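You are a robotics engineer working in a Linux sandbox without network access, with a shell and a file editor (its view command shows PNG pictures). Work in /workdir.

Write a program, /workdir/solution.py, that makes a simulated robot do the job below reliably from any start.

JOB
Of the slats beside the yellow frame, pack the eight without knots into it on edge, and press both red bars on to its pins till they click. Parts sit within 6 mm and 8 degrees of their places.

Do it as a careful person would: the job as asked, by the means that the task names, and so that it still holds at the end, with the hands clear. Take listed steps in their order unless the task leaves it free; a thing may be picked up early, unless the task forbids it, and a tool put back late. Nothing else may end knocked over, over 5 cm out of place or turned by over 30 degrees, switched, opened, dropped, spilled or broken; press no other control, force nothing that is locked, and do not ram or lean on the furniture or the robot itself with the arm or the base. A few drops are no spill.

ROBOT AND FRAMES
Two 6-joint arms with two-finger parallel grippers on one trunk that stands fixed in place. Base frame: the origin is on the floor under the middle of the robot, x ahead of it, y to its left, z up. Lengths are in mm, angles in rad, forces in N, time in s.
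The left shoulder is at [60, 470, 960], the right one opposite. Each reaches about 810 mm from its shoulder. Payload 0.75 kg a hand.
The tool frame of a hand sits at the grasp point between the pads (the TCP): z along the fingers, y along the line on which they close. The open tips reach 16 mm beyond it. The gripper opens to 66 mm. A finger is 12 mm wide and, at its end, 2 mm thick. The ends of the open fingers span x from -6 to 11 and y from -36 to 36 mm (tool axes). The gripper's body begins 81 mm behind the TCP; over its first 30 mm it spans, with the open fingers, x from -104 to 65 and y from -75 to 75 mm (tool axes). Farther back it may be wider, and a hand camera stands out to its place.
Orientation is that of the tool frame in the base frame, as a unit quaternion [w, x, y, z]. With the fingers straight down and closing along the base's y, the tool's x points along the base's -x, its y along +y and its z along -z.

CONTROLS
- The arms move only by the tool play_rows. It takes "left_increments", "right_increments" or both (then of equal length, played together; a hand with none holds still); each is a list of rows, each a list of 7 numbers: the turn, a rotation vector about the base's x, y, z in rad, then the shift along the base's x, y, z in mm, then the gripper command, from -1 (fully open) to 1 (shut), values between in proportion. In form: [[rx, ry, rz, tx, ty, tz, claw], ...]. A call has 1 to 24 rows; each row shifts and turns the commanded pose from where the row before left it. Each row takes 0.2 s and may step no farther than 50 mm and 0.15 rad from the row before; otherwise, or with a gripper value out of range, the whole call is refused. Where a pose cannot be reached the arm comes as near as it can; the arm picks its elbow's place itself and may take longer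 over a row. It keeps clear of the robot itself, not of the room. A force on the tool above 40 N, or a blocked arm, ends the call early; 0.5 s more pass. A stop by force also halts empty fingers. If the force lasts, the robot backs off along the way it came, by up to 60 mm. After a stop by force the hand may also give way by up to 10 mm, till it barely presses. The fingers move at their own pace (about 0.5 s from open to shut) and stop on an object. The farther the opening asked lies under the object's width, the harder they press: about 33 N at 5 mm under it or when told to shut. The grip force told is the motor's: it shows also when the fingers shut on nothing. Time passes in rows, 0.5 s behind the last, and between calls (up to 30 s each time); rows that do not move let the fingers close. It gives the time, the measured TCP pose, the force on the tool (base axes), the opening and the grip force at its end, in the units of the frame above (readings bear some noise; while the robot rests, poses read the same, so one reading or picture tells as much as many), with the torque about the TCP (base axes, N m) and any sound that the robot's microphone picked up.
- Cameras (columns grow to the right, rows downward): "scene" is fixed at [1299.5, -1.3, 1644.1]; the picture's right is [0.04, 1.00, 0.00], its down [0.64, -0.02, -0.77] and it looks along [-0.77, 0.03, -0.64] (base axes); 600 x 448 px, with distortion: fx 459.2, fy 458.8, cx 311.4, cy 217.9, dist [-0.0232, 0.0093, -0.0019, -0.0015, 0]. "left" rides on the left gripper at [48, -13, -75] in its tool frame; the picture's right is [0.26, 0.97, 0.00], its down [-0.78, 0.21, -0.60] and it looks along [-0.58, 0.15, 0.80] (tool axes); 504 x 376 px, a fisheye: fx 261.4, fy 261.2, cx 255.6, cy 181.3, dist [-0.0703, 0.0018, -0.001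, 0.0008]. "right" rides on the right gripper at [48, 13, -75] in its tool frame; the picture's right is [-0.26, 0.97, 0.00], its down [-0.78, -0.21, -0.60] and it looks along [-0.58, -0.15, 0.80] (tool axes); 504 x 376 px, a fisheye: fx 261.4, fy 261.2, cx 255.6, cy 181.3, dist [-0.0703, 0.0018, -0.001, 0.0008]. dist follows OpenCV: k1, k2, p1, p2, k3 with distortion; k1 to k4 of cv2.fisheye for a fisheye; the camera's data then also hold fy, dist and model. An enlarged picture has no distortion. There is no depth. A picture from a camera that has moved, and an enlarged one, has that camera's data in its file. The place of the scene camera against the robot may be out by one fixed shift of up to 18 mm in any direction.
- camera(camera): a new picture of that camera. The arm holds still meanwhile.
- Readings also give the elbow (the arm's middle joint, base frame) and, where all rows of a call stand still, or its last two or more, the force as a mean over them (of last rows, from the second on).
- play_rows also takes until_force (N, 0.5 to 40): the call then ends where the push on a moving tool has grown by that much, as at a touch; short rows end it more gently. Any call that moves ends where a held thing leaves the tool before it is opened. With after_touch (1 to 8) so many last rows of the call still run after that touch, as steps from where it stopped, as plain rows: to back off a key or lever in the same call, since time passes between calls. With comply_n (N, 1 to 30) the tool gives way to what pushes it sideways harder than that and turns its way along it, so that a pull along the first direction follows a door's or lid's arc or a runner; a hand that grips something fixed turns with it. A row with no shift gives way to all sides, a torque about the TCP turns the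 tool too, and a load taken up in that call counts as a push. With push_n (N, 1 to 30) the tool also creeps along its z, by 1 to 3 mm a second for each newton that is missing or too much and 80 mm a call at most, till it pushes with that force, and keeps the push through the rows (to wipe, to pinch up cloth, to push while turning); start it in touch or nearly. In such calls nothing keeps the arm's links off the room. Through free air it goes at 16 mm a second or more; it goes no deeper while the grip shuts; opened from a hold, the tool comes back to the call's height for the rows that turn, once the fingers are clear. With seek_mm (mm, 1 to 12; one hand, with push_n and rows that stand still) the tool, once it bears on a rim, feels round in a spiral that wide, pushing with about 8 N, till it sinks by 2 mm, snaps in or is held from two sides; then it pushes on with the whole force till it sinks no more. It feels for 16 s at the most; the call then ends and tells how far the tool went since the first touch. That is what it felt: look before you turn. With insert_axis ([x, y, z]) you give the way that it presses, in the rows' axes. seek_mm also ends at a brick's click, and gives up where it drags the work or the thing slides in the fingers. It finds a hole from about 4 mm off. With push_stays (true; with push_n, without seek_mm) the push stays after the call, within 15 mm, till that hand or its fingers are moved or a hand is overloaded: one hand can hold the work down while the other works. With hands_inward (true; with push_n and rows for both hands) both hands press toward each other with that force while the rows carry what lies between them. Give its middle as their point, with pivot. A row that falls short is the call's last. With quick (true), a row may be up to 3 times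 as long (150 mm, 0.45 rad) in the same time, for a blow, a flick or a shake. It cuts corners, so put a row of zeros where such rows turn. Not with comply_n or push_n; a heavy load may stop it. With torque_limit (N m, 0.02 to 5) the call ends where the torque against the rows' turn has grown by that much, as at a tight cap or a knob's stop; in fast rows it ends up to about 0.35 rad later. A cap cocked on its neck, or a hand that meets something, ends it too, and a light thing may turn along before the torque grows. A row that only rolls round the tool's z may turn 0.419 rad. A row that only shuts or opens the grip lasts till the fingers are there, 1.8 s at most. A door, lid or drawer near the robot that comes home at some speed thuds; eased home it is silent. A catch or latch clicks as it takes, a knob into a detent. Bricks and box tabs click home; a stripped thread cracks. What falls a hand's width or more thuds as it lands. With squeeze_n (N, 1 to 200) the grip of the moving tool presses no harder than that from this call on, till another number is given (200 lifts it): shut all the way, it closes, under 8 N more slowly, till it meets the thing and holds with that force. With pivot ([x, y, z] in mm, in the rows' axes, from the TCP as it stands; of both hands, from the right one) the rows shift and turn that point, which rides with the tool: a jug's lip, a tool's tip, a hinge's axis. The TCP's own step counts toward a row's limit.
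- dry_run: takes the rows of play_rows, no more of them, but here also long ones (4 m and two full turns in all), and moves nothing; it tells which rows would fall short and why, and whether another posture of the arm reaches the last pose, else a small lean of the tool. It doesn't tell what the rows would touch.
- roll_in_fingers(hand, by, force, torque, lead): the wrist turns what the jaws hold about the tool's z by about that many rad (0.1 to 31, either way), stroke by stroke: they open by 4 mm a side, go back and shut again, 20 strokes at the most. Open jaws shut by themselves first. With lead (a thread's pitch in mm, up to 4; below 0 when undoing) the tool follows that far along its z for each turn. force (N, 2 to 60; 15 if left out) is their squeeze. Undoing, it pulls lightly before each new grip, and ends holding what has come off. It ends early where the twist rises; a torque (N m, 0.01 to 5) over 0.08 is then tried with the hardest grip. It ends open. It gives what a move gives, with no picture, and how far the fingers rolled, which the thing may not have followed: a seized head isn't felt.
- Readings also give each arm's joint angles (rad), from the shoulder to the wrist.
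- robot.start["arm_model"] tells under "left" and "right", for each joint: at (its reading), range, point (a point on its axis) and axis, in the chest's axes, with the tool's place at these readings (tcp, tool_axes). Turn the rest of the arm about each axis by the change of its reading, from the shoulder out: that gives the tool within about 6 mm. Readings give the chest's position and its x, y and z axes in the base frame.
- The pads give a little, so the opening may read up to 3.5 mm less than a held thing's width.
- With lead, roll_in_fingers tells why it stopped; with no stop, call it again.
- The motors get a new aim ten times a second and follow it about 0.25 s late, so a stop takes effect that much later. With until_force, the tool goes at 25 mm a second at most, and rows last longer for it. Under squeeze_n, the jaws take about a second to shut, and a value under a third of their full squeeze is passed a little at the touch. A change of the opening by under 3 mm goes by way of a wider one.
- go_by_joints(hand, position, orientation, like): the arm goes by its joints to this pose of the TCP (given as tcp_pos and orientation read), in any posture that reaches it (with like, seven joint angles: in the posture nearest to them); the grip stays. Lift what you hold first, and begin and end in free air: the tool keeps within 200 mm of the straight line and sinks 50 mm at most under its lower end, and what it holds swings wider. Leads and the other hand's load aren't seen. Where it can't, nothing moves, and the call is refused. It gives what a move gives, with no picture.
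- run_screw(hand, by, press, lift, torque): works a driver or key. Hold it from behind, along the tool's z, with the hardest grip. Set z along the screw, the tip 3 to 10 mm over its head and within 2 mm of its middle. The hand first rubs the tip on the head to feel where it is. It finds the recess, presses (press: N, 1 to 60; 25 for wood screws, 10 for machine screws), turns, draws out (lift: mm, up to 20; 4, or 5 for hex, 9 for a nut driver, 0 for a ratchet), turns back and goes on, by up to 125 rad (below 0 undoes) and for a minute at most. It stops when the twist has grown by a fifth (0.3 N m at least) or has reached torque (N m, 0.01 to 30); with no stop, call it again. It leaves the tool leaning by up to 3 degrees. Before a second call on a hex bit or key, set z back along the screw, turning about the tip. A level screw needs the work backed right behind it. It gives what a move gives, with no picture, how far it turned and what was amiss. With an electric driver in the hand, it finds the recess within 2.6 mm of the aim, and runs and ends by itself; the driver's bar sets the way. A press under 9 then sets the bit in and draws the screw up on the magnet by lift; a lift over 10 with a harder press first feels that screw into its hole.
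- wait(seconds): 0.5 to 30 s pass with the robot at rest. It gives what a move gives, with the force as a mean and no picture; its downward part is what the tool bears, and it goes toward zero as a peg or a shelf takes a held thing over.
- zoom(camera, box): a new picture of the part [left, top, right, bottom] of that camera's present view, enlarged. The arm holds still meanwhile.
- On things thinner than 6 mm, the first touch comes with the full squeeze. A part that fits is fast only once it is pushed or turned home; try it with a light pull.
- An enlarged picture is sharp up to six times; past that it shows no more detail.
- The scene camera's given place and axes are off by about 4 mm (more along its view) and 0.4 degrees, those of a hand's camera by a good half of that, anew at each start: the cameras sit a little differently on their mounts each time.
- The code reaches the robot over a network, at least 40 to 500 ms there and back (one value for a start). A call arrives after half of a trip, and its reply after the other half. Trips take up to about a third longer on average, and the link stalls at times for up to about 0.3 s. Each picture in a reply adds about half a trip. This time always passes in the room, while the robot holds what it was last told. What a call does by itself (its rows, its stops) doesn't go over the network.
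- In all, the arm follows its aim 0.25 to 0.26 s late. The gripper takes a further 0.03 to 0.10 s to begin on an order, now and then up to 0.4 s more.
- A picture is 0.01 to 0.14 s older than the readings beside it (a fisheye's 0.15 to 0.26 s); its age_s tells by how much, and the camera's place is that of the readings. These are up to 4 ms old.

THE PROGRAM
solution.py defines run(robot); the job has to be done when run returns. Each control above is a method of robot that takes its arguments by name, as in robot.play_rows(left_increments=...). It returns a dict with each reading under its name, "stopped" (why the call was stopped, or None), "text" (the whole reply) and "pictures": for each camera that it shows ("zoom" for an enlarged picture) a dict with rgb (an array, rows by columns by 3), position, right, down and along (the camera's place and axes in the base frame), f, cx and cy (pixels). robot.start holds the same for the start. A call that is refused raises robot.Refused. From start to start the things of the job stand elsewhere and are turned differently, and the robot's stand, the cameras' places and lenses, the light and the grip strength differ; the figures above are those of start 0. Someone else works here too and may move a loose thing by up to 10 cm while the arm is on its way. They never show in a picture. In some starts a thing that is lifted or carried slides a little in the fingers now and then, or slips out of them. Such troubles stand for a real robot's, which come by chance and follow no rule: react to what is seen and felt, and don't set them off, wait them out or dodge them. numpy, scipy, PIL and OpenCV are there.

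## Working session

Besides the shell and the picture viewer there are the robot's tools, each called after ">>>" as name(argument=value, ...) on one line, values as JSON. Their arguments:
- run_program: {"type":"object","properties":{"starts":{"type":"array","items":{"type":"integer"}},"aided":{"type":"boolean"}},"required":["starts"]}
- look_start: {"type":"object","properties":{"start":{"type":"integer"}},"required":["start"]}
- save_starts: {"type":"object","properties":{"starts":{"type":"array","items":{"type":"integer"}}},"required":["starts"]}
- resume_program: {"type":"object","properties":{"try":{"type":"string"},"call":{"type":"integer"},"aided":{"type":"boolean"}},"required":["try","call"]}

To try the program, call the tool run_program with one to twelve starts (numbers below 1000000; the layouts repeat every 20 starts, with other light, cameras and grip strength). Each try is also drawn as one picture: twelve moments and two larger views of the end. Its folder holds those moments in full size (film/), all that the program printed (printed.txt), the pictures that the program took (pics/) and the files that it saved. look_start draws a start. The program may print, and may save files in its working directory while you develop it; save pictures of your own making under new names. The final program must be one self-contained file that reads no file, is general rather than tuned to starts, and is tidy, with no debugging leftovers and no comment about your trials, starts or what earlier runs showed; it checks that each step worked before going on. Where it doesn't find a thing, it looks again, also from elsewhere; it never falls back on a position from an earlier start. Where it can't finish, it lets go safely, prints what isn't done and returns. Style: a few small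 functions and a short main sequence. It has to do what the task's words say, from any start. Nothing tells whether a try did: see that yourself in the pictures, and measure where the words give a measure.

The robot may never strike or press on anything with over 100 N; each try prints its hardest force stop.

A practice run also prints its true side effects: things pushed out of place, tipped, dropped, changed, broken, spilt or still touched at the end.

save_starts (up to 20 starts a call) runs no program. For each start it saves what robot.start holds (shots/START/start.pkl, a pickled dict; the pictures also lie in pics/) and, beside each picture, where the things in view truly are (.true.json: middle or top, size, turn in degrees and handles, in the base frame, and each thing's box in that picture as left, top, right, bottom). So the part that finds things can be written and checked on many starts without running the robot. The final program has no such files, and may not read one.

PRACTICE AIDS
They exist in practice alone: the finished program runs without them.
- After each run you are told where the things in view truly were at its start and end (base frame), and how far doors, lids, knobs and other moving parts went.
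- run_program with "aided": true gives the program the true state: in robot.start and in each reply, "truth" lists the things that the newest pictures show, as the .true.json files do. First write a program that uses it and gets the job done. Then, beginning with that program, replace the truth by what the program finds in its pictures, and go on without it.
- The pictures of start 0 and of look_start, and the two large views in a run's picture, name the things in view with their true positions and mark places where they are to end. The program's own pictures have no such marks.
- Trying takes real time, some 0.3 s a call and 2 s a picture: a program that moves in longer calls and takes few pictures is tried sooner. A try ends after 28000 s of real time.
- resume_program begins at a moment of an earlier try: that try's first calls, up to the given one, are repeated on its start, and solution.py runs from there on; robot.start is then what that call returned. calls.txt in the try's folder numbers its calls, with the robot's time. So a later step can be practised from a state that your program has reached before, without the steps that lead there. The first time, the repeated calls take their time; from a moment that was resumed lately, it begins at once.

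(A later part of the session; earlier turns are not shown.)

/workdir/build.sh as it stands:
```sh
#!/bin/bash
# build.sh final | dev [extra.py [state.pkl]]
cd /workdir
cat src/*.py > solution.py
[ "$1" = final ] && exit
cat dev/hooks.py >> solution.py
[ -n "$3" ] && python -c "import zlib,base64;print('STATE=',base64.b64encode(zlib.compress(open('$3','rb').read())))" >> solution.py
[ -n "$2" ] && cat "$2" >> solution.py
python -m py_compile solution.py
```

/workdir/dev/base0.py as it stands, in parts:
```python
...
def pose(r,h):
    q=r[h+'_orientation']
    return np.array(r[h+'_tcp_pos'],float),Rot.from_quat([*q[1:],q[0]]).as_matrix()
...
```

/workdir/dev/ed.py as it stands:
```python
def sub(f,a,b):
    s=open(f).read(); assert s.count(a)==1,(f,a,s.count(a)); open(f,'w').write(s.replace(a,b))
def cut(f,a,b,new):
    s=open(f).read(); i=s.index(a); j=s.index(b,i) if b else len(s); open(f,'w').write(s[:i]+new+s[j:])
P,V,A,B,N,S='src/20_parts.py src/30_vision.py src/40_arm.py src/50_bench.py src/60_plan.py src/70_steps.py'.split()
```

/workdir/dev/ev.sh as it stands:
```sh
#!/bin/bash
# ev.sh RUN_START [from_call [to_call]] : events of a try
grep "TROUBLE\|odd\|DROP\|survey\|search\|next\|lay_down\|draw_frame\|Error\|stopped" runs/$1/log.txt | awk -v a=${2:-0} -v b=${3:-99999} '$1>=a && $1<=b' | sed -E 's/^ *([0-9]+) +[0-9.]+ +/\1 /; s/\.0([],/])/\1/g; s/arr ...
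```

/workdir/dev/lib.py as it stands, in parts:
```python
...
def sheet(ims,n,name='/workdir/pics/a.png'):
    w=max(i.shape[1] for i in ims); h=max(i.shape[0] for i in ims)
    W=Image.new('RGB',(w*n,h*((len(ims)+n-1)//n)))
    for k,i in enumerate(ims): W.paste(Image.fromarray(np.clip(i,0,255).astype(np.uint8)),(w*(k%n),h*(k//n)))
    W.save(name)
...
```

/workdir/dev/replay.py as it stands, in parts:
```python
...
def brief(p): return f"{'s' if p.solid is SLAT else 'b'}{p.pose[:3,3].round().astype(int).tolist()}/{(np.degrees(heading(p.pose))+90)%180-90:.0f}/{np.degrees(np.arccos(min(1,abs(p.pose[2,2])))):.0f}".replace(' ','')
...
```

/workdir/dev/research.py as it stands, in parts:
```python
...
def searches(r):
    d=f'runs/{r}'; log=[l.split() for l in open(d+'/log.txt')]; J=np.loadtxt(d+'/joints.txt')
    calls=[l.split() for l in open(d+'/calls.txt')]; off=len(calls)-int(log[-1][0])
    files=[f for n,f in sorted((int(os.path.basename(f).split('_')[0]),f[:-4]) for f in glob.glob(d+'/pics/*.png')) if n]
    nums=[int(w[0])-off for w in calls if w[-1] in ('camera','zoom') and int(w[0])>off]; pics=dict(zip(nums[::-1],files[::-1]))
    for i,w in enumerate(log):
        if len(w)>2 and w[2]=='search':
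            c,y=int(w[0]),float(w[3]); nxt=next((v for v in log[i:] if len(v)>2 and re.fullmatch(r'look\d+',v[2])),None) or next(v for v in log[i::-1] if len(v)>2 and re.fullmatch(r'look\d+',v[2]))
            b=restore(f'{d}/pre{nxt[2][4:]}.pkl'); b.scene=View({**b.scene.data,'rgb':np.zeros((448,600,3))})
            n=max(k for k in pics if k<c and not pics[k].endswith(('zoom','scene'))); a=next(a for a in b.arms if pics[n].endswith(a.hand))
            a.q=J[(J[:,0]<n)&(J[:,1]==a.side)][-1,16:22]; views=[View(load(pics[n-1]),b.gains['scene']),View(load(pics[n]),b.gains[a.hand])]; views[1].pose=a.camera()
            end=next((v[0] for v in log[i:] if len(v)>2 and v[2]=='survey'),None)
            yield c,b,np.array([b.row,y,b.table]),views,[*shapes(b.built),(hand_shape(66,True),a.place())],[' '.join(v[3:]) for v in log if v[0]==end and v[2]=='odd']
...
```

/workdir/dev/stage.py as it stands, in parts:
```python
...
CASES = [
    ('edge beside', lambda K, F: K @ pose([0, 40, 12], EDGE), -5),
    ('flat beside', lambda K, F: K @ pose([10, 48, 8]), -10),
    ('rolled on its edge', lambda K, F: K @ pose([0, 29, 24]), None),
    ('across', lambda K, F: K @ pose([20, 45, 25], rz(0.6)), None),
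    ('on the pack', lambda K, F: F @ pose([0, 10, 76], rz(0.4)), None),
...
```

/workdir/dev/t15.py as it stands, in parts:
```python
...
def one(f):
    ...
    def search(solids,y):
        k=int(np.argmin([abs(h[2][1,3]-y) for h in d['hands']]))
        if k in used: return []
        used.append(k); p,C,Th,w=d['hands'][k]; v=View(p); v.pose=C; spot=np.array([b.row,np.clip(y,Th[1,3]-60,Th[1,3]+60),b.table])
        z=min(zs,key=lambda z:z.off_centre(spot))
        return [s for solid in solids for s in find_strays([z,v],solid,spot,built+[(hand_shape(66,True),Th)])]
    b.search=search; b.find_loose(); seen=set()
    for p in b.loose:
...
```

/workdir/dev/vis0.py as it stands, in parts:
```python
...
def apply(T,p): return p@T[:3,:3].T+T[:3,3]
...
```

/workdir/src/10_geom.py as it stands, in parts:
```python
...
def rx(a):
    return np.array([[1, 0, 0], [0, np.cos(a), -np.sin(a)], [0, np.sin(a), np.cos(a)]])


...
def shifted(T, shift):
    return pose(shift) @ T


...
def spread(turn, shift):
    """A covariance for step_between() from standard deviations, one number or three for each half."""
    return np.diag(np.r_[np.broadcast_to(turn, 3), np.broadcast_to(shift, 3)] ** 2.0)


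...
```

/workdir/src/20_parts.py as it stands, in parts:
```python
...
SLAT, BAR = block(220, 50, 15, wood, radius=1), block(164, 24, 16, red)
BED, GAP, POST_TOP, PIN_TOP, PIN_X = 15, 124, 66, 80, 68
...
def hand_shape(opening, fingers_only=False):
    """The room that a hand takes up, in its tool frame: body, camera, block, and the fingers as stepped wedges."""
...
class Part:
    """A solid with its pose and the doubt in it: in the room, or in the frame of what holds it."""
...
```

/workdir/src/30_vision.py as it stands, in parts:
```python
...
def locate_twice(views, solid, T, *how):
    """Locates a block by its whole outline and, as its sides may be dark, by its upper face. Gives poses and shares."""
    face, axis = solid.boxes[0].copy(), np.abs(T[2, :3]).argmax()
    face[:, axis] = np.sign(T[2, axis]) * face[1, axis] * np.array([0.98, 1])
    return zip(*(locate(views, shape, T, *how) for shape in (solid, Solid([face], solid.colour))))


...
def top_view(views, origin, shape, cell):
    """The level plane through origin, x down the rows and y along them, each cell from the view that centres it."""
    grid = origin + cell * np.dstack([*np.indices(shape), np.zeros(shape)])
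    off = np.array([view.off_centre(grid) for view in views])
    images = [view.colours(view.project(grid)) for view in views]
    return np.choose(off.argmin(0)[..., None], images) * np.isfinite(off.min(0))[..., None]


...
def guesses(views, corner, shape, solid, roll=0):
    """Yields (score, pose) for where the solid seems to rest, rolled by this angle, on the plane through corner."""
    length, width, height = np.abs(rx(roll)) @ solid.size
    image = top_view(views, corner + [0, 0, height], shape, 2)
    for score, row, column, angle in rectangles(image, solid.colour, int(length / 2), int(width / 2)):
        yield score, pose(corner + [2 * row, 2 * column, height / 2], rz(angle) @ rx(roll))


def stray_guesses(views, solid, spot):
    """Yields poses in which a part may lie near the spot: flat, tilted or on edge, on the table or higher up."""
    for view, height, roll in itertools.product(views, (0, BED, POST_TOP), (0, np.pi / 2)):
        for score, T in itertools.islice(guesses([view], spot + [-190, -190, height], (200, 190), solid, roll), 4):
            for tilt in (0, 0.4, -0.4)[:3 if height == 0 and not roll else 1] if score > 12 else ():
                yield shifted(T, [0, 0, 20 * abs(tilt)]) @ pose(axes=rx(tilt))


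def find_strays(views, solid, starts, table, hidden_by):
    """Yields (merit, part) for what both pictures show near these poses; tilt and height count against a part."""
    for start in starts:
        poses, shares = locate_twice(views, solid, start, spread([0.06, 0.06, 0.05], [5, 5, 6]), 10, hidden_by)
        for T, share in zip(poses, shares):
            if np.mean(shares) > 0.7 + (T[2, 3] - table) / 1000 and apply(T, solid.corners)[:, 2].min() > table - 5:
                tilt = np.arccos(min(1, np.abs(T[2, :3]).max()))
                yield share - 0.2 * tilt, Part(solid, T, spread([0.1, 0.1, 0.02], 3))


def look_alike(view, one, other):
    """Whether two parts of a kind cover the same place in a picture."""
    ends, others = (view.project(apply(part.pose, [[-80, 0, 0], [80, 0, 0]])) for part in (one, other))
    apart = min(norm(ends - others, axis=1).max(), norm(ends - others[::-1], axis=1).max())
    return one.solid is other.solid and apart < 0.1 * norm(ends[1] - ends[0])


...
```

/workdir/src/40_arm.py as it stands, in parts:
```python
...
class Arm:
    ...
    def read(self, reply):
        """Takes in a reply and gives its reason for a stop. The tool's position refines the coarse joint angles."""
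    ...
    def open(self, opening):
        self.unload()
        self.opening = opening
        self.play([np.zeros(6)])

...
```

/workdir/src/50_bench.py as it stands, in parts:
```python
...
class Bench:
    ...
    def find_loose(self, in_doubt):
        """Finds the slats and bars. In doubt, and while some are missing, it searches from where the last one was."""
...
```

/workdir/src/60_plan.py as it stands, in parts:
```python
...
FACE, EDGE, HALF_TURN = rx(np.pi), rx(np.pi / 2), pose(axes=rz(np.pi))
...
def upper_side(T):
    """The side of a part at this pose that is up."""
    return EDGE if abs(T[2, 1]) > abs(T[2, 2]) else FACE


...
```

```bash
cd /workdir && python - <<'E'
exec(open('dev/ed.py').read())
sub('dev/t15.py','''        return [s for solid in solids for s in find_strays([z,v],solid,spot,built+[(hand_shape(66,True),Th)])]
    b.search=search; b.find_loose(); seen=set()''','''        return [s for solid in (SLAT,BAR) for s in find_strays([z,v],solid,list(stray_guesses([z,v],solid,spot)),b.table,built+[(hand_shape(66,True),Th)])]
    b.search=search; b.find_loose(bool(odd)); seen=set()''')
E
time python dev/t15.py > /tmp/t15_old.txt 2>&1; cat /tmp/t15_old.txt | cut -c1-170
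```

```text
start21/drop1 searched[] 6s knots 0.07/0.36 
      BAD clean [416.0, -207.0, 807.0]/0 e[-13.3  78.1   0.7] a-5 tilt0 k0.41
start21/drop2 searched[] 6s knots 0.06/0.36 
      BAD clean [416.0, -207.0, 807.0]/0 e[-13.   72.8   0.5] a-5 tilt0 k0.43
start21/drop3 searched[] 6s knots 0.06/0.36 
start23/drop1 searched[1] 18s knots 0.06/0.37 
      ok  clean [481.0, 137.0, 830.0]/4 e[-1.   0.6 -2.2] a0 tilt4 k0.00
start23/drop2 searched[1] 17s knots 0.06/0.36 
      ok  clean [490.0, 82.0, 891.0]/90 e[ 0.1 -1.5 -0.2] a-1 tilt89 k0.00
      ok  clean [481.0, 137.0, 830.0]/4 e[-0.5 -0.  -1.5] a0 tilt4 k0.00
start24/drop1 searched[3] 20s knots 0.06/0.20 MISS clean [387.0, -51.0, 807.0]
      ok  clean [382.0, -81.0, 822.0]/180 e[ 0.9 -0.2  1.8] a-0 tilt1 k0.00
      BAD clean [382.0, -81.0, 822.0]/180 e[-30.4 -56.5 -14.4] a-24 tilt0 k0.20
start24/drop2 searched[3] 20s knots 0.06/0.21 MISS clean [387.0, -51.0, 807.0]
      ok  clean [382.0, -81.0, 822.0]/180 e[ 1.1 -0.3  2. ] a-0 tilt1 k0.00
      BAD clean [382.0, -81.0, 822.0]/180 e[-30.4 -56.5 -14.4] a-24 tilt0 k0.21
start24/drop3 searched[3] 21s knots 0.07/0.20 MISS clean [387.0, -51.0, 807.0]
      ok  clean [382.0, -81.0, 822.0]/180 e[ 1.1 -0.3  2.1] a-0 tilt1 k0.00
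      BAD clean [354.0, -223.0, 807.0]/0 e[ 4.1 -1.9  6.9] a0 tilt13 k0.04
      BAD clean [382.0, -81.0, 822.0]/180 e[-30.4 -56.5 -14.4] a-24 tilt0 k0.20
start24/drop4 searched[3] 21s knots 0.06/0.20 MISS clean [387.0, -51.0, 807.0]
      ok  clean [382.0, -81.0, 822.0]/180 e[ 1.1 -0.3  2. ] a-1 tilt1 k0.00
      BAD clean [382.0, -81.0, 822.0]/180 e[-30.4 -56.5 -14.4] a-24 tilt0 k0.20
start24/drop5 searched[3] 20s knots 0.06/0.20 MISS clean [387.0, -51.0, 807.0]
      ok  clean [382.0, -81.0, 822.0]/180 e[ 1.1 -0.2  2.1] a-1 tilt1 k0.00
      BAD clean [382.0, -81.0, 822.0]/180 e[-30.4 -56.2 -14.4] a-24 tilt0 k0.20
start24/drop6 searched[3, 1, 2, 0] 62s knots 0.06/0.34 MISS clean [382.0, -81.0, 822.0] MISS clean [387.0, -51.0, 807.0]
      BAD clean [367.0, -148.0, 834.0]/6 e[-14.8   7.8 -26.4] a61 tilt0 k0.50
start25/drop1 searched[1] 16s knots 0.06/0.37 
      ok  clean [483.0, 158.0, 841.0]/90 e[ 0.3 -0.1 -0.6] a0 tilt89 k0.00
start25/drop2 searched[1] 17s knots 0.07/0.37 
      ok  clean [483.0, 158.0, 841.0]/90 e[-0.1  1.  -1.4] a0 tilt89 k0.00
start28/drop1 searched[] 6s knots 0.06/0.36 
      BAD clean [381.0, -199.0, 807.0]/0 e[24.6 68.4  0.4] a2 tilt0 k0.42
start28/drop2 searched[1] 16s knots 0.06/0.36 
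      ok  clean [389.0, 104.0, 823.0]/180 e[-1.  -0.  -1.2] a0 tilt0 k0.00
      BAD clean [381.0, -199.0, 807.0]/0 e[24.6 68.4  0.4] a2 tilt0 k0.42
start28/drop3 searched[1] 16s knots 0.06/0.36 MISS clean [386.0, 30.0, 891.0]
      ok  clean [389.0, 104.0, 823.0]/180 e[ 0.3 -1.1  2.4] a-0 tilt3 k0.00
start33/drop1 searched[1] 18s knots 0.06/0.36 
      ok  clean [524.0, 95.0, 823.0]/0 e[-1.1  1.2 -2.3] a-0 tilt0 k0.00
start33/drop2 searched[3] 20s knots 0.06/0.35 MISS clean [486.0, 124.0, 807.0] MISS clean [524.0, 95.0, 823.0]
      ok  clean [506.0, -137.0, 822.0]/0 e[-0.7 -0.5 -1.3] a0 tilt0 k0.00
start33/drop3 searched[3] 19s knots 0.07/0.35 MISS clean [486.0, 124.0, 807.0] MISS clean [524.0, 95.0, 823.0]
      ok  clean [506.0, -137.0, 822.0]/0 e[-0.7 -0.6 -1.2] a0 tilt0 k0.00
start33/drop4 searched[3] 20s knots 0.05/0.33 MISS clean [486.0, 124.0, 807.0] MISS clean [522.0, 98.0, 823.0] MISS clean [506.0, -137.0, 824.0]
      BAD clean [509.0, -92.0, 832.0]/32 e[  1.2   0.5 -10.1] a0 tilt15 k0.00
start33/drop5 searched[3] 20s knots 0.05/0.34 MISS clean [486.0, 124.0, 807.0] MISS clean [522.0, 98.0, 823.0] MISS clean [506.0, -137.0, 824.0]
      BAD clean [509.0, -92.0, 832.0]/32 e[  1.2   0.5 -10. ] a0 tilt15 k0.00
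start34/drop1 searched[] 7s knots 0.06/0.36 
start34/drop2 searched[0] 20s knots 0.07/0.33 
      ok  keeper[486.0, 374.0, 823.0]/0 e[ 0.9  1.6 -0.9] a0 tilt0 k0.00
start34/drop3 searched[0, 1, 3] 49s knots 0.06/0.34 MISS clean [493.0, -66.0, 807.0] MISS knotty[503.0, -130.0, 807.0]
      ok  keeper[486.0, 374.0, 823.0]/0 e[ 1.2  1.1 -0.4] a0 tilt0 k0.00
      ok  clean [540.0, -80.0, 822.0]/0 e[-1.5  1.7 -4.8] a0 tilt0 k0.06
start34/drop4 searched[0, 1, 3] 50s knots 0.06/0.33 MISS clean [493.0, -66.0, 807.0] MISS knotty[503.0, -130.0, 807.0]
      ok  keeper[486.0, 374.0, 823.0]/0 e[ 1.1  1.3 -0.5] a0 tilt0 k0.00
      ok  clean [540.0, -80.0, 822.0]/0 e[-1.4  1.4 -4.4] a0 tilt0 k0.06
start34/drop5 searched[0, 1, 3] 50s knots 0.06/0.33 MISS clean [493.0, -66.0, 807.0] MISS knotty[503.0, -130.0, 807.0]
      ok  keeper[486.0, 374.0, 823.0]/0 e[ 1.2  1.2 -0.4] a0 tilt0 k0.00
      ok  clean [540.0, -80.0, 822.0]/0 e[-0.1 -0.4 -0.7] a0 tilt0 k0.00
start34/drop6 searched[0, 1, 3] 49s knots 0.06/0.33 MISS clean [540.0, -80.0, 822.0] MISS clean [493.0, -66.0, 807.0] MISS knotty[503.0, -130.0, 807.0]
      ok  keeper[486.0, 374.0, 823.0]/0 e[ 1.2  1.1 -0.3] a0 tilt0 k0.00
      ok  clean [513.0, -155.0, 836.0]/11 e[-1.4 -0.9 -2.7] a-0 tilt9 k0.00
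start36/drop1 searched[] 6s knots 0.07/0.36 
start36/drop2 searched[] 6s knots 0.07/0.37 
start37/drop1 searched[] 6s knots 0.07/0.36 
start37/drop2 searched[3] 19s knots 0.06/0.36 
      ok  clean [398.0, -61.0, 820.0]/173 e[ 1.2 -0.3 -0.2] a0 tilt7 k0.00
start39/drop1 searched[] 6s knots 0.06/0.37 
start39/drop2 searched[] 7s knots 0.06/0.37 
real	5m33.473s
user	10m50.910s
sys	0m2.725s
```

```bash
cd /workdir && python - <<'E'
exec(open('dev/ed.py').read())
sub(V,'''            for tilt in (0, 0.4, -0.4)[:3 if height == 0 and not roll else 1] if score > 12 else ():
                yield shifted(T, [0, 0, 20 * abs(tilt)]) @ pose(axes=rx(tilt))
''','''            for tilt in (0, 0.4, -0.4, 0.8, -0.8)[:1 if height or roll else None] if score > 12 else ():
                rise = (np.abs(rx(tilt)) @ solid.size - solid.size)[2] / 2
                yield shifted(T, [0, 0, rise]) @ pose(axes=rx(tilt))
''')
sub(V,'''        poses, shares = locate_twice(views, solid, start, spread([0.06, 0.06, 0.05], [5, 5, 6]), 10, hidden_by)
''','''        roll = np.pad(0.15 * start[:3, 0], (0, 3))
        doubt = spread([0.06, 0.06, 0.05], [5, 5, 6]) + np.outer(roll, roll)
        poses, shares = locate_twice(views, solid, start, doubt, 10, hidden_by)
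''')
E
python dev/research.py 031_start228 266; time python dev/t15.py > /tmp/t15_new.txt 2>&1; diff <(sed -E 's/ [0-9]+s knots/ knots/' /tmp/t15_old.txt) <(sed -E 's/ [0-9]+s knots/ knots/' /tmp/t15_new.txt) | cut -c1-170
```

```text
266 ['kee[405.0, 424.0, 814.0]/0.0/42'] 12
   b[403,427,821]/0/0 ['b[406,426,822]/-1/0', 'b[405,425,822]/-1/3'] [0.41, 0.54]
   b[403,427,825]/0/23 ['b[407,427,821]/-1/24', 'b[405,428,826]/-1/23'] [0.42, 0.49]
   b[403,427,825]/0/23 ['b[406,427,824]/-1/24', 'b[405,423,828]/-1/23'] [0.55, 0.47]
   b[403,427,827]/0/46 ['b[407,428,822]/-1/44', 'b[405,427,823]/-1/46'] [0.5, 0.5]
   b[403,427,827]/0/46 ['b[407,427,826]/-1/47', 'b[406,428,826]/-0/43'] [0.89, 0.91]
   b[411,419,825]/0/90 ['b[409,422,826]/-1/90', 'b[409,422,824]/-1/90'] [0.44, 0.44]
   b[427,413,836]/0/0 ['b[424,411,837]/-1/1', 'b[428,412,836]/-1/2'] [0.36, 0.37]
   b[437,403,840]/2/90 ['b[434,410,838]/-1/88', 'b[437,411,836]/-1/89'] [0.34, 0.45]
   b[487,365,887]/0/0 ['b[487,364,886]/-0/0', 'b[486,364,886]/0/3'] [0.02, 0.02]
   b[495,357,891]/-2/90 ['b[495,358,892]/-2/90', 'b[495,356,891]/-1/84'] [0.02, 0.01]
   b[405,433,825]/-2/90 ['b[406,433,827]/-1/89', 'b[406,430,818]/-1/90'] [0.44, 0.49]
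   b[395,431,840]/-2/90 ['b[396,424,838]/-1/90', 'b[395,432,840]/-1/90'] [0.37, 0.02]
9,10c9,10
<       ok  clean [490.0, 82.0, 891.0]/90 e[ 0.1 -1.5 -0.2] a-1 tilt89 k0.00
<       ok  clean [481.0, 137.0, 830.0]/4 e[-0.5 -0.  -1.5] a0 tilt4 k0.00
---
>       ok  clean [490.0, 82.0, 891.0]/90 e[ 0.3 -1.8  0.1] a-1 tilt89 k0.00
>       ok  clean [481.0, 137.0, 830.0]/4 e[ 0.3  0.  -4.2] a0 tilt13 k0.00
12c12
<       ok  clean [382.0, -81.0, 822.0]/180 e[ 0.9 -0.2  1.8] a-0 tilt1 k0.00
---
>       ok  clean [382.0, -81.0, 822.0]/180 e[ 1.  -0.2  1.9] a-0 tilt1 k0.00
18,19c18
<       ok  clean [382.0, -81.0, 822.0]/180 e[ 1.1 -0.3  2.1] a-0 tilt1 k0.00
<       BAD clean [354.0, -223.0, 807.0]/0 e[ 4.1 -1.9  6.9] a0 tilt13 k0.04
---
>       ok  clean [382.0, -81.0, 822.0]/180 e[ 1.  -0.2  1.8] a-0 tilt1 k0.00
22c21
<       ok  clean [382.0, -81.0, 822.0]/180 e[ 1.1 -0.3  2. ] a-1 tilt1 k0.00
---
>       ok  clean [382.0, -81.0, 822.0]/180 e[ 0.9 -0.2  1.7] a-0 tilt1 k0.00
25c24
<       ok  clean [382.0, -81.0, 822.0]/180 e[ 1.1 -0.2  2.1] a-1 tilt1 k0.00
---
>       ok  clean [382.0, -81.0, 822.0]/180 e[ 1.1 -0.2  2.2] a-1 tilt1 k0.00
30c29
<       ok  clean [483.0, 158.0, 841.0]/90 e[ 0.3 -0.1 -0.6] a0 tilt89 k0.00
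---
>       ok  clean [483.0, 158.0, 841.0]/90 e[ 0.3 -0.2 -0.6] a0 tilt89 k0.00
36c35
<       ok  clean [389.0, 104.0, 823.0]/180 e[-1.  -0.  -1.2] a0 tilt0 k0.00
---
>       ok  clean [389.0, 104.0, 823.0]/180 e[-1.  -0.  -1.2] a0 tilt1 k0.00
39c38
<       ok  clean [389.0, 104.0, 823.0]/180 e[ 0.3 -1.1  2.4] a-0 tilt3 k0.00
---
>       ok  clean [389.0, 104.0, 823.0]/180 e[ 0.2 -0.1 -1.3] a0 tilt1 k0.00
46,47c45,46
< start33/drop4 searched[3] knots 0.05/0.33 MISS clean [486.0, 124.0, 807.0] MISS clean [522.0, 98.0, 823.0] MISS clean [506.0, -137.0, 824.0]
<       BAD clean [509.0, -92.0, 832.0]/32 e[  1.2   0.5 -10.1] a0 tilt15 k0.00
---
> start33/drop4 searched[3] knots 0.05/0.34 MISS clean [486.0, 124.0, 807.0] MISS clean [522.0, 98.0, 823.0] MISS clean [506.0, -137.0, 824.0]
>       BAD clean [509.0, -92.0, 832.0]/32 e[  1.2   0.6 -10. ] a0 tilt14 k0.00
49c48
<       BAD clean [509.0, -92.0, 832.0]/32 e[  1.2   0.5 -10. ] a0 tilt15 k0.00
---
>       BAD clean [509.0, -92.0, 832.0]/32 e[ 1.2  0.5 -9.9] a0 tilt14 k0.00
54c53
<       ok  keeper[486.0, 374.0, 823.0]/0 e[ 1.2  1.1 -0.4] a0 tilt0 k0.00
---
>       ok  keeper[486.0, 374.0, 823.0]/0 e[ 1.1  1.4 -0.6] a0 tilt0 k0.00
60c59
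<       ok  keeper[486.0, 374.0, 823.0]/0 e[ 1.2  1.2 -0.4] a0 tilt0 k0.00
---
>       ok  keeper[486.0, 374.0, 823.0]/0 e[ 1.1  1.2 -0.4] a0 tilt0 k0.00
64c63
<       ok  clean [513.0, -155.0, 836.0]/11 e[-1.4 -0.9 -2.7] a-0 tilt9 k0.00
---
>       ok  clean [513.0, -155.0, 836.0]/11 e[-1.5 -0.8 -2.8] a-0 tilt10 k0.00
real	6m8.461s
user	11m57.061s
sys	0m2.600s
```

```bash
cd /workdir && cat > dev/t36.py <<'E'
exec(open('dev/research.py').read().split("if __name__")[0])
c,b,spot,views,hid,odd=[s for s in searches('031_start228') if s[0]==266][0]
T0=next(stray_guesses(views,BAR,spot))
for wide in (0,0.15,0.4):
  for tilt in (0.4,0.5,0.6,0.7,0.8,0.9,1.0,1.2):
    s=shifted(T0,[0,0,(np.abs(rx(tilt))@BAR.size-BAR.size)[2]/2])@pose(axes=rx(-tilt)); roll=np.pad(wide*s[:3,0],(0,3))
    poses,shares=locate_twice(views,BAR,s,spread([0.06,0.06,0.05],[5,5,6])+np.outer(roll,roll),10,hid)
    print(wide,brief(Part(BAR,s,0)),[brief(Part(BAR,T,0)) for T in poses],np.round(shares,2).tolist())
E
python dev/t36.py
```

```text
0 b[403,427,825]/0/23 ['b[406,427,824]/-1/24', 'b[405,423,828]/-1/23'] [0.55, 0.47]
0 b[403,427,826]/0/29 ['b[406,429,826]/-1/39', 'b[406,429,825]/-1/38'] [0.97, 0.49]
0 b[403,427,826]/0/34 ['b[407,428,826]/-1/40', 'b[406,428,826]/-1/40'] [0.95, 0.52]
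0 b[403,427,827]/0/40 ['b[406,428,826]/-1/41', 'b[406,428,827]/-1/41'] [0.97, 0.5]
0 b[403,427,827]/0/46 ['b[407,427,826]/-1/47', 'b[406,428,826]/-0/43'] [0.89, 0.91]
0 b[403,427,827]/0/52 ['b[407,428,826]/-0/53', 'b[406,428,826]/-0/45'] [0.88, 0.94]
0 b[403,427,827]/0/57 ['b[407,428,826]/-0/54', 'b[406,427,824]/-1/53'] [0.88, 0.56]
0 b[403,427,827]/0/69 ['b[406,428,826]/-0/58', 'b[406,426,825]/-1/69'] [0.81, 0.52]
0.15 b[403,427,825]/0/23 ['b[406,429,826]/-1/41', 'b[406,425,823]/-1/3'] [0.97, 0.53]
0.15 b[403,427,826]/0/29 ['b[406,429,826]/-1/41', 'b[405,424,823]/-1/2'] [0.97, 0.53]
0.15 b[403,427,826]/0/34 ['b[407,428,826]/-1/41', 'b[405,424,823]/-1/2'] [0.95, 0.53]
0.15 b[403,427,827]/0/40 ['b[406,428,826]/-1/41', 'b[405,424,823]/-1/2'] [0.97, 0.53]
0.15 b[403,427,827]/0/46 ['b[407,427,826]/-1/47', 'b[407,429,827]/-1/39'] [0.89, 0.93]
0.15 b[403,427,827]/0/52 ['b[407,428,826]/-0/53', 'b[406,429,826]/-0/43'] [0.88, 0.78]
0.15 b[403,427,827]/0/57 ['b[407,428,826]/-0/53', 'b[407,429,826]/-0/41'] [0.89, 0.93]
0.15 b[403,427,827]/0/69 ['b[407,428,826]/-0/53', 'b[406,428,826]/-0/44'] [0.89, 0.93]
0.4 b[403,427,825]/0/23 ['b[406,429,826]/-1/41', 'b[406,425,822]/-1/3'] [0.97, 0.53]
0.4 b[403,427,826]/0/29 ['b[406,429,826]/-1/41', 'b[405,425,823]/-1/3'] [0.97, 0.53]
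0.4 b[403,427,826]/0/34 ['b[407,428,826]/-1/41', 'b[405,425,823]/-1/3'] [0.95, 0.53]
0.4 b[403,427,827]/0/40 ['b[406,428,826]/-1/41', 'b[405,424,823]/-1/3'] [0.97, 0.53]
0.4 b[403,427,827]/0/46 ['b[407,427,826]/-1/47', 'b[407,429,827]/-1/38'] [0.89, 0.93]
0.4 b[403,427,827]/0/52 ['b[407,428,826]/-0/53', 'b[406,429,826]/-0/40'] [0.88, 0.91]
0.4 b[403,427,827]/0/57 ['b[407,428,826]/-0/53', 'b[407,429,827]/-1/39'] [0.89, 0.94]
0.4 b[403,427,827]/0/69 ['b[407,428,826]/-0/53', 'b[407,429,827]/-1/39'] [0.89, 0.93]
```

```bash
cd /workdir && python - <<'E'
exec(open('dev/ed.py').read())
cut(V,'def stray_guesses','def look_alike','''def stray_guesses(views, solid, spot):
    """Yields poses in which a part may lie near the spot: flat, leaning or on edge, on the table or higher up."""
    for view, height, roll in itertools.product(views, (0, BED, POST_TOP), (0, np.pi / 2)):
        tilts = [0] if roll or height > BED else 0.35 * np.arange(-3, 4)
        for score, T in itertools.islice(guesses([view], spot + [-190, -190, height], (200, 190), solid, roll), 4):
            for tilt in tilts if score > 12 else ():
                rise = (np.abs(rx(tilt)) @ solid.size - solid.size)[2] / 2
                yield shifted(T, [0, 0, rise]) @ pose(axes=rx(tilt))


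def find_strays(views, solid, starts, table, hidden_by):
    """Yields (merit, part) for what both pictures show near these poses; tilt and height count against a part."""
    for start in starts:
        poses, shares = locate_twice(views, solid, start, spread([0.06, 0.06, 0.05], [5, 5, 6]), 10, hidden_by)
        evidence = max(np.mean(shares), shares[0] - 0.15)
        for T, share in zip(poses, shares):
            if evidence > 0.7 + (T[2, 3] - table) / 1000 and apply(T, solid.corners)[:, 2].min() > table - 5:
                tilt = np.arccos(min(1, np.abs(T[2, :3]).max()))
                yield share - 0.2 * tilt, Part(solid, T, spread([0.1, 0.1, 0.02], 3))


''')
sub(N,'''    """The side of a part at this pose that is up."""
    return EDGE if abs(T[2, 1]) > abs(T[2, 2]) else FACE''','''    """The side of a part at this pose that is up. If it leans, that is its face, unless it leans steeply."""
    return EDGE if abs(T[2, 1]) > 1.6 * abs(T[2, 2]) else FACE''')
E
(time python dev/t15.py) > /tmp/t15_new.txt 2>&1; cat > dev/cmp15.sh <<'E'
f(){ sed -E 's/ [0-9]+s knots [0-9./]+//; s/(ok .*\]\/[0-9]+) e.*/\1/; s/(BAD.*\]\/[0-9]+) e\[[^]]*\] a-?[0-9]+/\1/' $1; }
diff <(f /tmp/t15_old.txt) <(f /tmp/t15_new.txt) | cut -c1-170
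E
bash dev/cmp15.sh; grep "ok " /tmp/t15_new.txt | awk '{print}' | cut -c7-100
```

```text
19d18
<       BAD clean [354.0, -223.0, 807.0]/0 tilt13 k0.04
71a71,74
> 
> real	7m45.464s
> user	15m15.973s
> sys	0m2.544s
ok  clean [481.0, 137.0, 830.0]/4 e[-1.   0.6 -2.2] a0 tilt4 k0.00
ok  clean [490.0, 82.0, 891.0]/90 e[ 0.1 -1.5 -0.2] a-1 tilt89 k0.00
ok  clean [481.0, 137.0, 830.0]/4 e[-0.5 -0.  -1.5] a0 tilt4 k0.00
ok  clean [382.0, -81.0, 822.0]/180 e[ 0.9 -0.2  1.8] a-0 tilt1 k0.00
ok  clean [382.0, -81.0, 822.0]/180 e[ 2.6 -0.8  4. ] a-1 tilt2 k0.00
ok  clean [382.0, -81.0, 822.0]/180 e[ 1.1 -0.3  2.1] a-0 tilt1 k0.00
ok  clean [382.0, -81.0, 822.0]/180 e[ 1.1 -0.3  2. ] a-1 tilt1 k0.00
ok  clean [382.0, -81.0, 822.0]/180 e[ 1.1 -0.2  2.1] a-1 tilt1 k0.00
ok  clean [483.0, 158.0, 841.0]/90 e[ 0.3 -0.1 -0.6] a0 tilt89 k0.00
ok  clean [483.0, 158.0, 841.0]/90 e[-0.1  1.  -1.4] a0 tilt89 k0.00
ok  clean [389.0, 104.0, 823.0]/180 e[-1.  -0.  -1.2] a0 tilt0 k0.00
ok  clean [389.0, 104.0, 823.0]/180 e[ 0.3 -1.1  2.4] a-0 tilt3 k0.00
ok  clean [524.0, 95.0, 823.0]/0 e[-1.1  1.2 -2.3] a-0 tilt0 k0.00
ok  clean [506.0, -137.0, 822.0]/0 e[-0.7 -0.5 -1.3] a0 tilt0 k0.00
ok  clean [506.0, -137.0, 822.0]/0 e[-0.7 -0.6 -1.2] a0 tilt0 k0.00
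ok  keeper[486.0, 374.0, 823.0]/0 e[ 0.9  1.6 -0.9] a0 tilt0 k0.00
ok  keeper[486.0, 374.0, 823.0]/0 e[ 1.2  1.1 -0.4] a0 tilt0 k0.00
ok  clean [540.0, -80.0, 822.0]/0 e[-1.5  1.7 -4.8] a0 tilt0 k0.06
ok  keeper[486.0, 374.0, 823.0]/0 e[ 1.1  1.3 -0.5] a0 tilt0 k0.00
ok  clean [540.0, -80.0, 822.0]/0 e[-1.4  1.4 -4.4] a0 tilt0 k0.06
ok  keeper[486.0, 374.0, 823.0]/0 e[ 1.2  1.2 -0.4] a0 tilt0 k0.00
ok  clean [540.0, -80.0, 822.0]/0 e[ 0.1 -0.6  0.1] a0 tilt1 k0.00
ok  keeper[486.0, 374.0, 823.0]/0 e[ 1.2  1.1 -0.3] a0 tilt0 k0.00
ok  clean [513.0, -155.0, 836.0]/11 e[-0.7 -1.8 -1.6] a0 tilt7 k0.00
ok  clean [398.0, -61.0, 820.0]/173 e[ 1.2 -0.3 -0.2] a0 tilt7 k0.00
```

```bash
cd /workdir && grep -h "SLID\|NOW\|GAP" runs/02*/log.txt | cut -c1-120; grep -h -A4 "slide_clear" runs/02[2-7]*/log.txt | grep "look.* pick" | cut -c1-200; python - <<'E'
import re
s=open('dev/stage.py').read()
s=s.replace("""    ('edge beside', lambda K, F: K @ pose([0, 40, 12], EDGE), -5),
    ('flat beside', lambda K, F: K @ pose([10, 48, 8]), -10),
""","")
s=s.replace("""    ('across',""","""    ('steep on its edge', lambda K, F: K @ pose([0, -34, 24]), None),
    ('across',""")
open('dev/stage.py','w').write(s)
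E
./build.sh dev dev/stage.py runs/030_start228/state_42.pkl
```

```text
  76  156.8 GAP 7.77969190019153
  83  205.2 SLID [ -0.2 -15.1  -0.3]
  86  205.2 NOW [-0.4 -0.1  0.2  2.1 -2.3 -0.8]
 154  317.6 GAP 6.27230623283732
 154  317.6 SLID [0. 0. 0.]
 157  317.6 NOW [-0.  -0.   0.  -0.   0.3 -0.5]
  79  183.3 GAP 1.0234676205627018
  86  236.1 SLID [ -1.  -15.4  -0.1]
  89  236.1 NOW [-0.  -0.1  1.5 -3.  -5.3 -0.3]
 157  373.1 GAP 5.785514031483644
 157  373.1 SLID [0. 0. 0.]
 160  373.1 NOW [-0.  -0.1  0.  -0.7 -0.2 -0.4]
  78  223.3 look010 pick r 123/131 139/181 ends 75/86 cam [ 0.1 -0.1  0.1  9.   4.7  0.7] slat[-0.  -0.  -0.2 -8.7 -5.8 -0. ]
```

>>> resume_program(try="028_start228", call=670, aided=true)

```text
start 228: the program ran to its end; ended at 2183 s after 358 calls; force stops 0; side effects: keeper is still touched; picture: runs/032_start228/film.png
truly, at the start (base frame, mm): pack frame middle [387.0, 82.0, 840.0], turned -92.0 degrees; clean short slat middle [421.0, 219.0, 807.0], turned 178.0 degrees; clean short slat middle [509.0, 321.0, 807.0], turned 1.0 degrees; clean short slat middle [377.0, 486.0, 807.0], turned 2.0 degrees; clean short slat middle [403.0, 566.0, 807.0], turned -4.0 degrees; clean short slat middle [377.0, -61.0, 807.0], turned 1.0 degrees; clean short slat middle [381.0, -199.0, 807.0], turned 180.0 degrees; clean short slat middle [421.0, -286.0, 807.0], turned -1.0 degrees; clean short slat middle [386.0, -373.0, 807.0], turned 1.0 degrees; keeper bar middle [361.0, 662.0, 808.0], turned 180.0 degrees; keeper bar middle [369.0, -504.0, 808.0], turned -1.0 degrees; knotty short slat middle [403.0, -130.0, 807.0], turned 1.0 degrees; meter on key middle [578.0, -170.0, 825.0], slid to -0.0 (shut 0.0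, open 2.0); rubber stamp middle [580.0, -260.0, 839.0], turned -82.0 degrees; moisture meter middle [610.0, -170.0, 813.0], turned -90.0 degrees; knotty short slat middle [403.0, 392.0, 807.0], turned 0.0 degrees
truly, at the end (base frame, mm): pack frame middle [387.0, 82.0, 840.0], turned -93.0 degrees; clean short slat middle [383.0, 27.0, 841.0], turned 177.0 degrees; clean short slat middle [386.0, 57.0, 841.0], turned -3.0 degrees; clean short slat middle [387.0, 87.0, 841.0], turned -3.0 degrees; clean short slat middle [389.0, 118.0, 841.0], turned -3.0 degrees; clean short slat middle [386.0, 42.0, 841.0], turned -3.0 degrees; clean short slat middle [388.0, 72.0, 841.0], turned 177.0 degrees; clean short slat middle [388.0, 102.0, 841.0], turned -3.0 degrees; clean short slat middle [392.0, 133.0, 841.0], turned -3.0 degrees; keeper bar middle [386.0, 188.0, 847.0], turned 59.0 degrees; keeper bar middle [407.0, -107.0, 909.0], turned -81.0 degrees; knotty short slat middle [403.0, -130.0, 807.0], turned 1.0 degrees; meter on key middle [578.0, -170.0, 825.0], slid to -0.0 (shut 0.0, open 2.0); moisture meter middle [610.0, -170.0, 813.0], turned -90.0 degrees; rubber stamp middle [580.0, -260.0, 839.0], turned -82.0 degrees; ink pad middle [620.0, -370.0, 808.0], turned -90.0 degrees
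truly, parts that move: meter on key slides from 0 (shut) to 2 (open) mm: -0 at the start, -0 to -0 on the way, -0 at the end
", line 1344, in run
    (pack if part.solid is SLAT else clip)(bench, part)
    ~~~~~~~~~~~~~~~~~~~~~~~~~~~~~~~~~~~~~~^^^^^^^^^^^^^
  File "solution.py", line 1504, in clip
    if not CASES: L('DROP none left'); raise SystemError
                                       ^^^^^^^^^^^^^^^^^
SystemError
```

```bash
cd /workdir && ./build.sh final; dev/ev.sh 032_start228; grep -A12 "== pick" runs/032_start228/log.txt | grep "move\|shut" | cut -c1-120
```

```text
13 survey [0, 2, 2] [386.2 88.2 812.9] -2.4
13 next bar [419.5 456.8 820.8] 0 0 
26 DROP staging rolled on its edge
s445:4 51 odd kee[403, 432, 812]/179/90
51 survey [0, 2, 2] [386.2 88.2 812.9] -2.4
51 next bar [404. 437.4 823.9] -2 89 
101 DROP staging steep on its edge
120 survey [0, 2, 2] [386.2 88.2 812.9] -2.4
120 next bar [406. 358.9 820.9] 0 0 
143 DROP staging across
s461:4 166 odd kee[425, 436, 820]/28/14
166 survey [0, 2, 2] [386.2 88.2 812.9] -2.4
166 next bar [426.1 442.5 831.4] 27 17 
180 DROP staging on the pack
s118:4 206 odd kee[385, 92, 874]/-159/0
206 survey [0, 2, 2] [386.2 88.2 813. ] -2.4
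206 next bar [386.7 97.7 887.5] 20 1 
222 DROP staging by the frame
s203:6 249 survey [0, 2, 2] [386.7 87.3 813.1] -2.7
249 next bar [393.1 185.4 819.6] -1 1 
263 DROP staging leaning on the pack
s198:0 s68:0 s328:0 s-62:0 s458:0 s-192:0 s588:0 s-322:2 s-452:5 s-582:8 324 odd kee[386, 188, 847]/59/31
324 survey [0, 2, 1] [386.6 87.3 813.1] -2.7
324 next bar [ 364.1 -499.9 821.3] -1 0 
358 DROP none left
  18 1487.8   move l [ 0.2 -0.2  0.1  1.3  1.   0.7] F [1.9 0.5 2.6] w 32.7
  22 1492.2   move l [-0.  -0.3 -0.2  0.5  0.3 -0.1] F [2.  0.  2.7] w 32.7
  25 1494.2   shut l 23.3 20.3 [ 0.1  0.1  0.2 -0.5  0.  -0.4]
  26 1496.2   move l [ 0.  -0.   0.1  0.6  0.1  0.9] F [ 0.5 -0.3 -5.4] w 23.3
  56 1549.9   move l [0.  0.  0.2 0.7 0.  0.7] F [1.3 0.6 2.3] w 25.1
  62 1556.5   move l [ 0.2 -0.1 -0.1  0.5  0.8 -0.1] F [ 1.8 -0.5  4.1] w 25.1
  65 1558.5   shut l 14.9 19.8 [-0.4  0.1 -0.2 -0.1 -0.3 -0.2]
  66 1560.4   move l [-0.  -0.   0.3  1.7 -0.2  1. ] F [ 0.1 -0.1 -5.9] w 14.9
 132 1698.1   move l [-0.  -0.2 -0.2 -0.2 -0.6  0.6] F [ 1.1 -0.2  2.7] w 33.1
 139 1705.8   move l [-0.1 -0.1  0.1 -0.6  0.3 -0.1] F [ 1.  -1.2  4.3] w 33.1
 142 1707.9   shut l 23.2 19.6 [ 0.   0.  -0.1 -0.1  0.2 -0.1]
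 143 1709.9   move l [-0.2 -0.1 -0.  -1.4  0.6  0.7] F [ 0.7 -0.4 -5.5] w 23.2
 171 1771.0   move l [ 0.  -0.1  0.   0.5  1.3 -0.5] F [1.3 1.3 3. ] w 33.0
 176 1776.2   move l [-0.  -0.3 -0.2  1.   1.2  0.9] F [0.6 0.3 3.1] w 33.0
 179 1778.3   shut l 23.4 20.3 [-0.1  0.1  0.2 -0.3 -0.  -0.4]
 180 1780.2   move l [ 0.2  0.1 -0.3 -1.2  0.1  0.9] F [ 0.   0.1 -6.1] w 23.4
 211 1852.5   move l [ 0.3  0.  -0.2  0.6  0.6 -0.6] F [ 1.4 -1.6  2.3] w 33.2
 218 1860.1   move l [ 0.1  0.1 -0.   1.1  0.9 -0.5] F [ 0.9 -1.   3.6] w 33.2
 221 1862.1   shut l 23.2 20.2 [ 0.  -0.1  0.1  0.   0.4 -0.5]
 222 1864.0   move l [-0.2  0.2  0.2 -0.3 -0.4 -0. ] F [ 0.6 -1.  -5.4] w 23.2
 254 1932.4   move l [ 0.2 -0.  -0.1  1.2  0.5  0.3] F [ 1.2 -0.4  3.5] w 33.0
 259 1938.0   move l [-0.   0.1 -0.3  1.   1.   1.3] F [1.3 1.1 5.2] w 32.4
 262 1940.0   shut l 23.1 20.1 [-0.  -0.   0.1 -0.1  0.1 -0.5]
 263 1941.9   move l [-0.  -0.   0.2  1.  -1.6  1.5] F [ 0.9  0.2 -4.7] w 23.1
 329 2134.8   move r [ 0.3 -0.1  0.   0.4  3.6  0.8] F [2.5 0.9 2.7] w 32.9
 335 2141.4   move r [ 0.1  0.2  0.  -0.4  0.1  0.1] F [ 0.3 -0.2  3.5] w 32.9
 338 2143.4   shut r 23.4 19.7 [-0.   0.1 -0.1 -0.2 -0.1 -0.4]
 339 2145.4   move r [ 0.2 -0.6 -0.3  1.9  0.7  1.4] F [-0.4  0.6 -6.3] w 23.4
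```

```bash
cd /workdir && grep " search " runs/032_start228/log.txt | head -8; cat > dev/t37.py <<'E'
exec(open('dev/research.py').read().split("if __name__")[0])
S=[s for s in searches('032_start228') if s[0]>263][:3]; ims=[]
for c,b,spot,views,hid,odd in S:
    print(c,odd)
    for v in views:
        im=top_view([v],spot+[-190,-190,30+16],(200,190),2); ims.append(cv2.resize(im,None,fx=2,fy=2))
        for h in (0,15,30,66):
            print('  ',h,[(round(float(s)),brief(Part(BAR,T,0))) for s,T in itertools.islice(guesses([v],spot+[-190,-190,h],(200,190),BAR),4)])
sheet(ims,2)
E
python dev/t37.py
```

```text
  50 1533.5 search 445 4
 165 1751.0 search 461 4
 205 1832.3 search 118 4
 248 1914.7 search 203 6
 283 1980.4 search 198 0
 289 2004.7 search 68 0
 293 2016.6 search 328 0
 299 2038.7 search -62 0Traceback (most recent call last):
  File "/workdir/dev/t37.py", line 2, in <module>
    S=[s for s in searches('032_start228') if s[0]>263][:3]; ims=[]
                  ~~~~~~~~^^^^^^^^^^^^^^^^
  File "<string>", line 15, in searches
IndexError: list index out of range
```

View /workdir/pics/a.png

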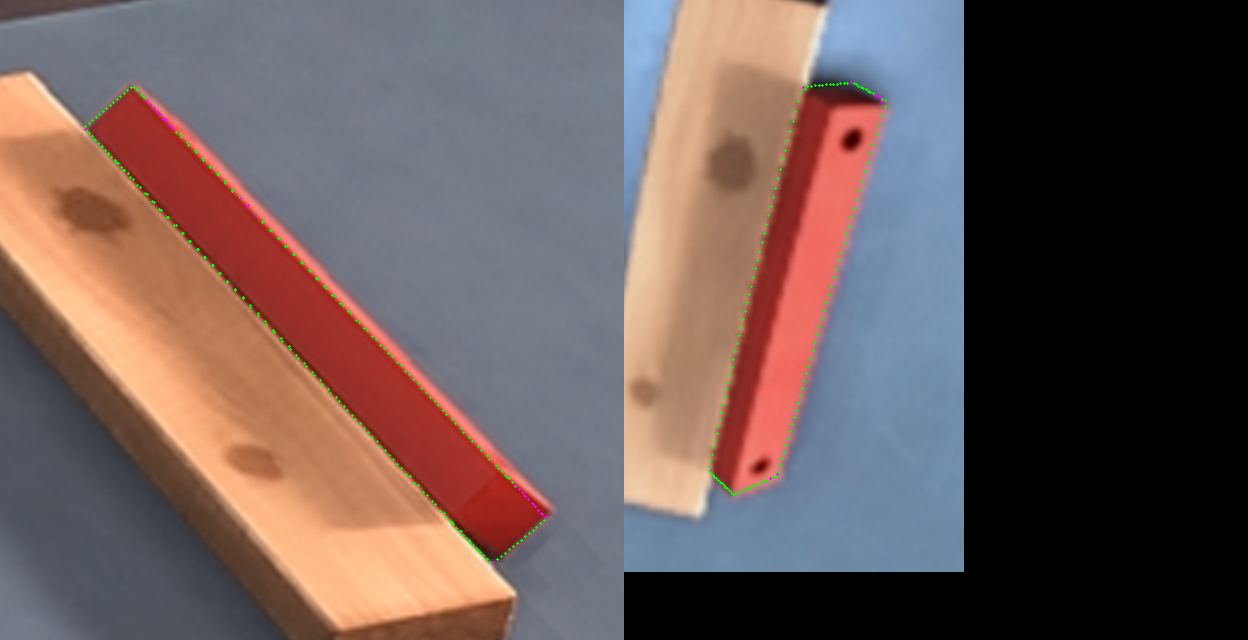

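```bash
cd /workdir && sed -i "s#log=\[l.split() for l in open(d+'/log.txt')\]#log=[l.split() for l in open(d+'/log.txt') if re.match(r' *\\\\d+ +\\\\d+\\\\.\\\\d ',l)]#" dev/research.py && python dev/t37.py
```

```text
283 ['kee[386.0, 188.0, 847.0]/59.0/31']
   0 [(16, 'b[365,216,821]/24/0')]
   15 [(15, 'b[381,204,836]/24/0')]
   30 [(14, 'b[379,186,851]/24/0')]
   66 [(11, 'b[439,170,887]/24/0')]
   0 [(13, 'b[401,188,821]/72/0')]
   15 [(14, 'b[389,176,836]/70/0')]
   30 [(15, 'b[381,174,851]/72/0')]
   66 [(9, 'b[359,170,887]/75/0')]
289 ['kee[386.0, 188.0, 847.0]/59.0/31']
   0 [(17, 'b[335,202,821]/24/0')]
   15 [(16, 'b[383,206,836]/24/0')]
   30 [(14, 'b[377,186,851]/24/0')]
   66 [(13, 'b[435,168,887]/24/0')]
   0 []
   15 []
   30 []
   66 []
293 ['kee[386.0, 188.0, 847.0]/59.0/31']
   0 [(17, 'b[367,216,821]/24/0')]
   15 [(16, 'b[357,194,836]/24/0')]
   30 [(15, 'b[379,186,851]/24/0')]
   66 [(12, 'b[441,172,887]/24/0')]
   0 []
   15 []
   30 []
   66 []
```

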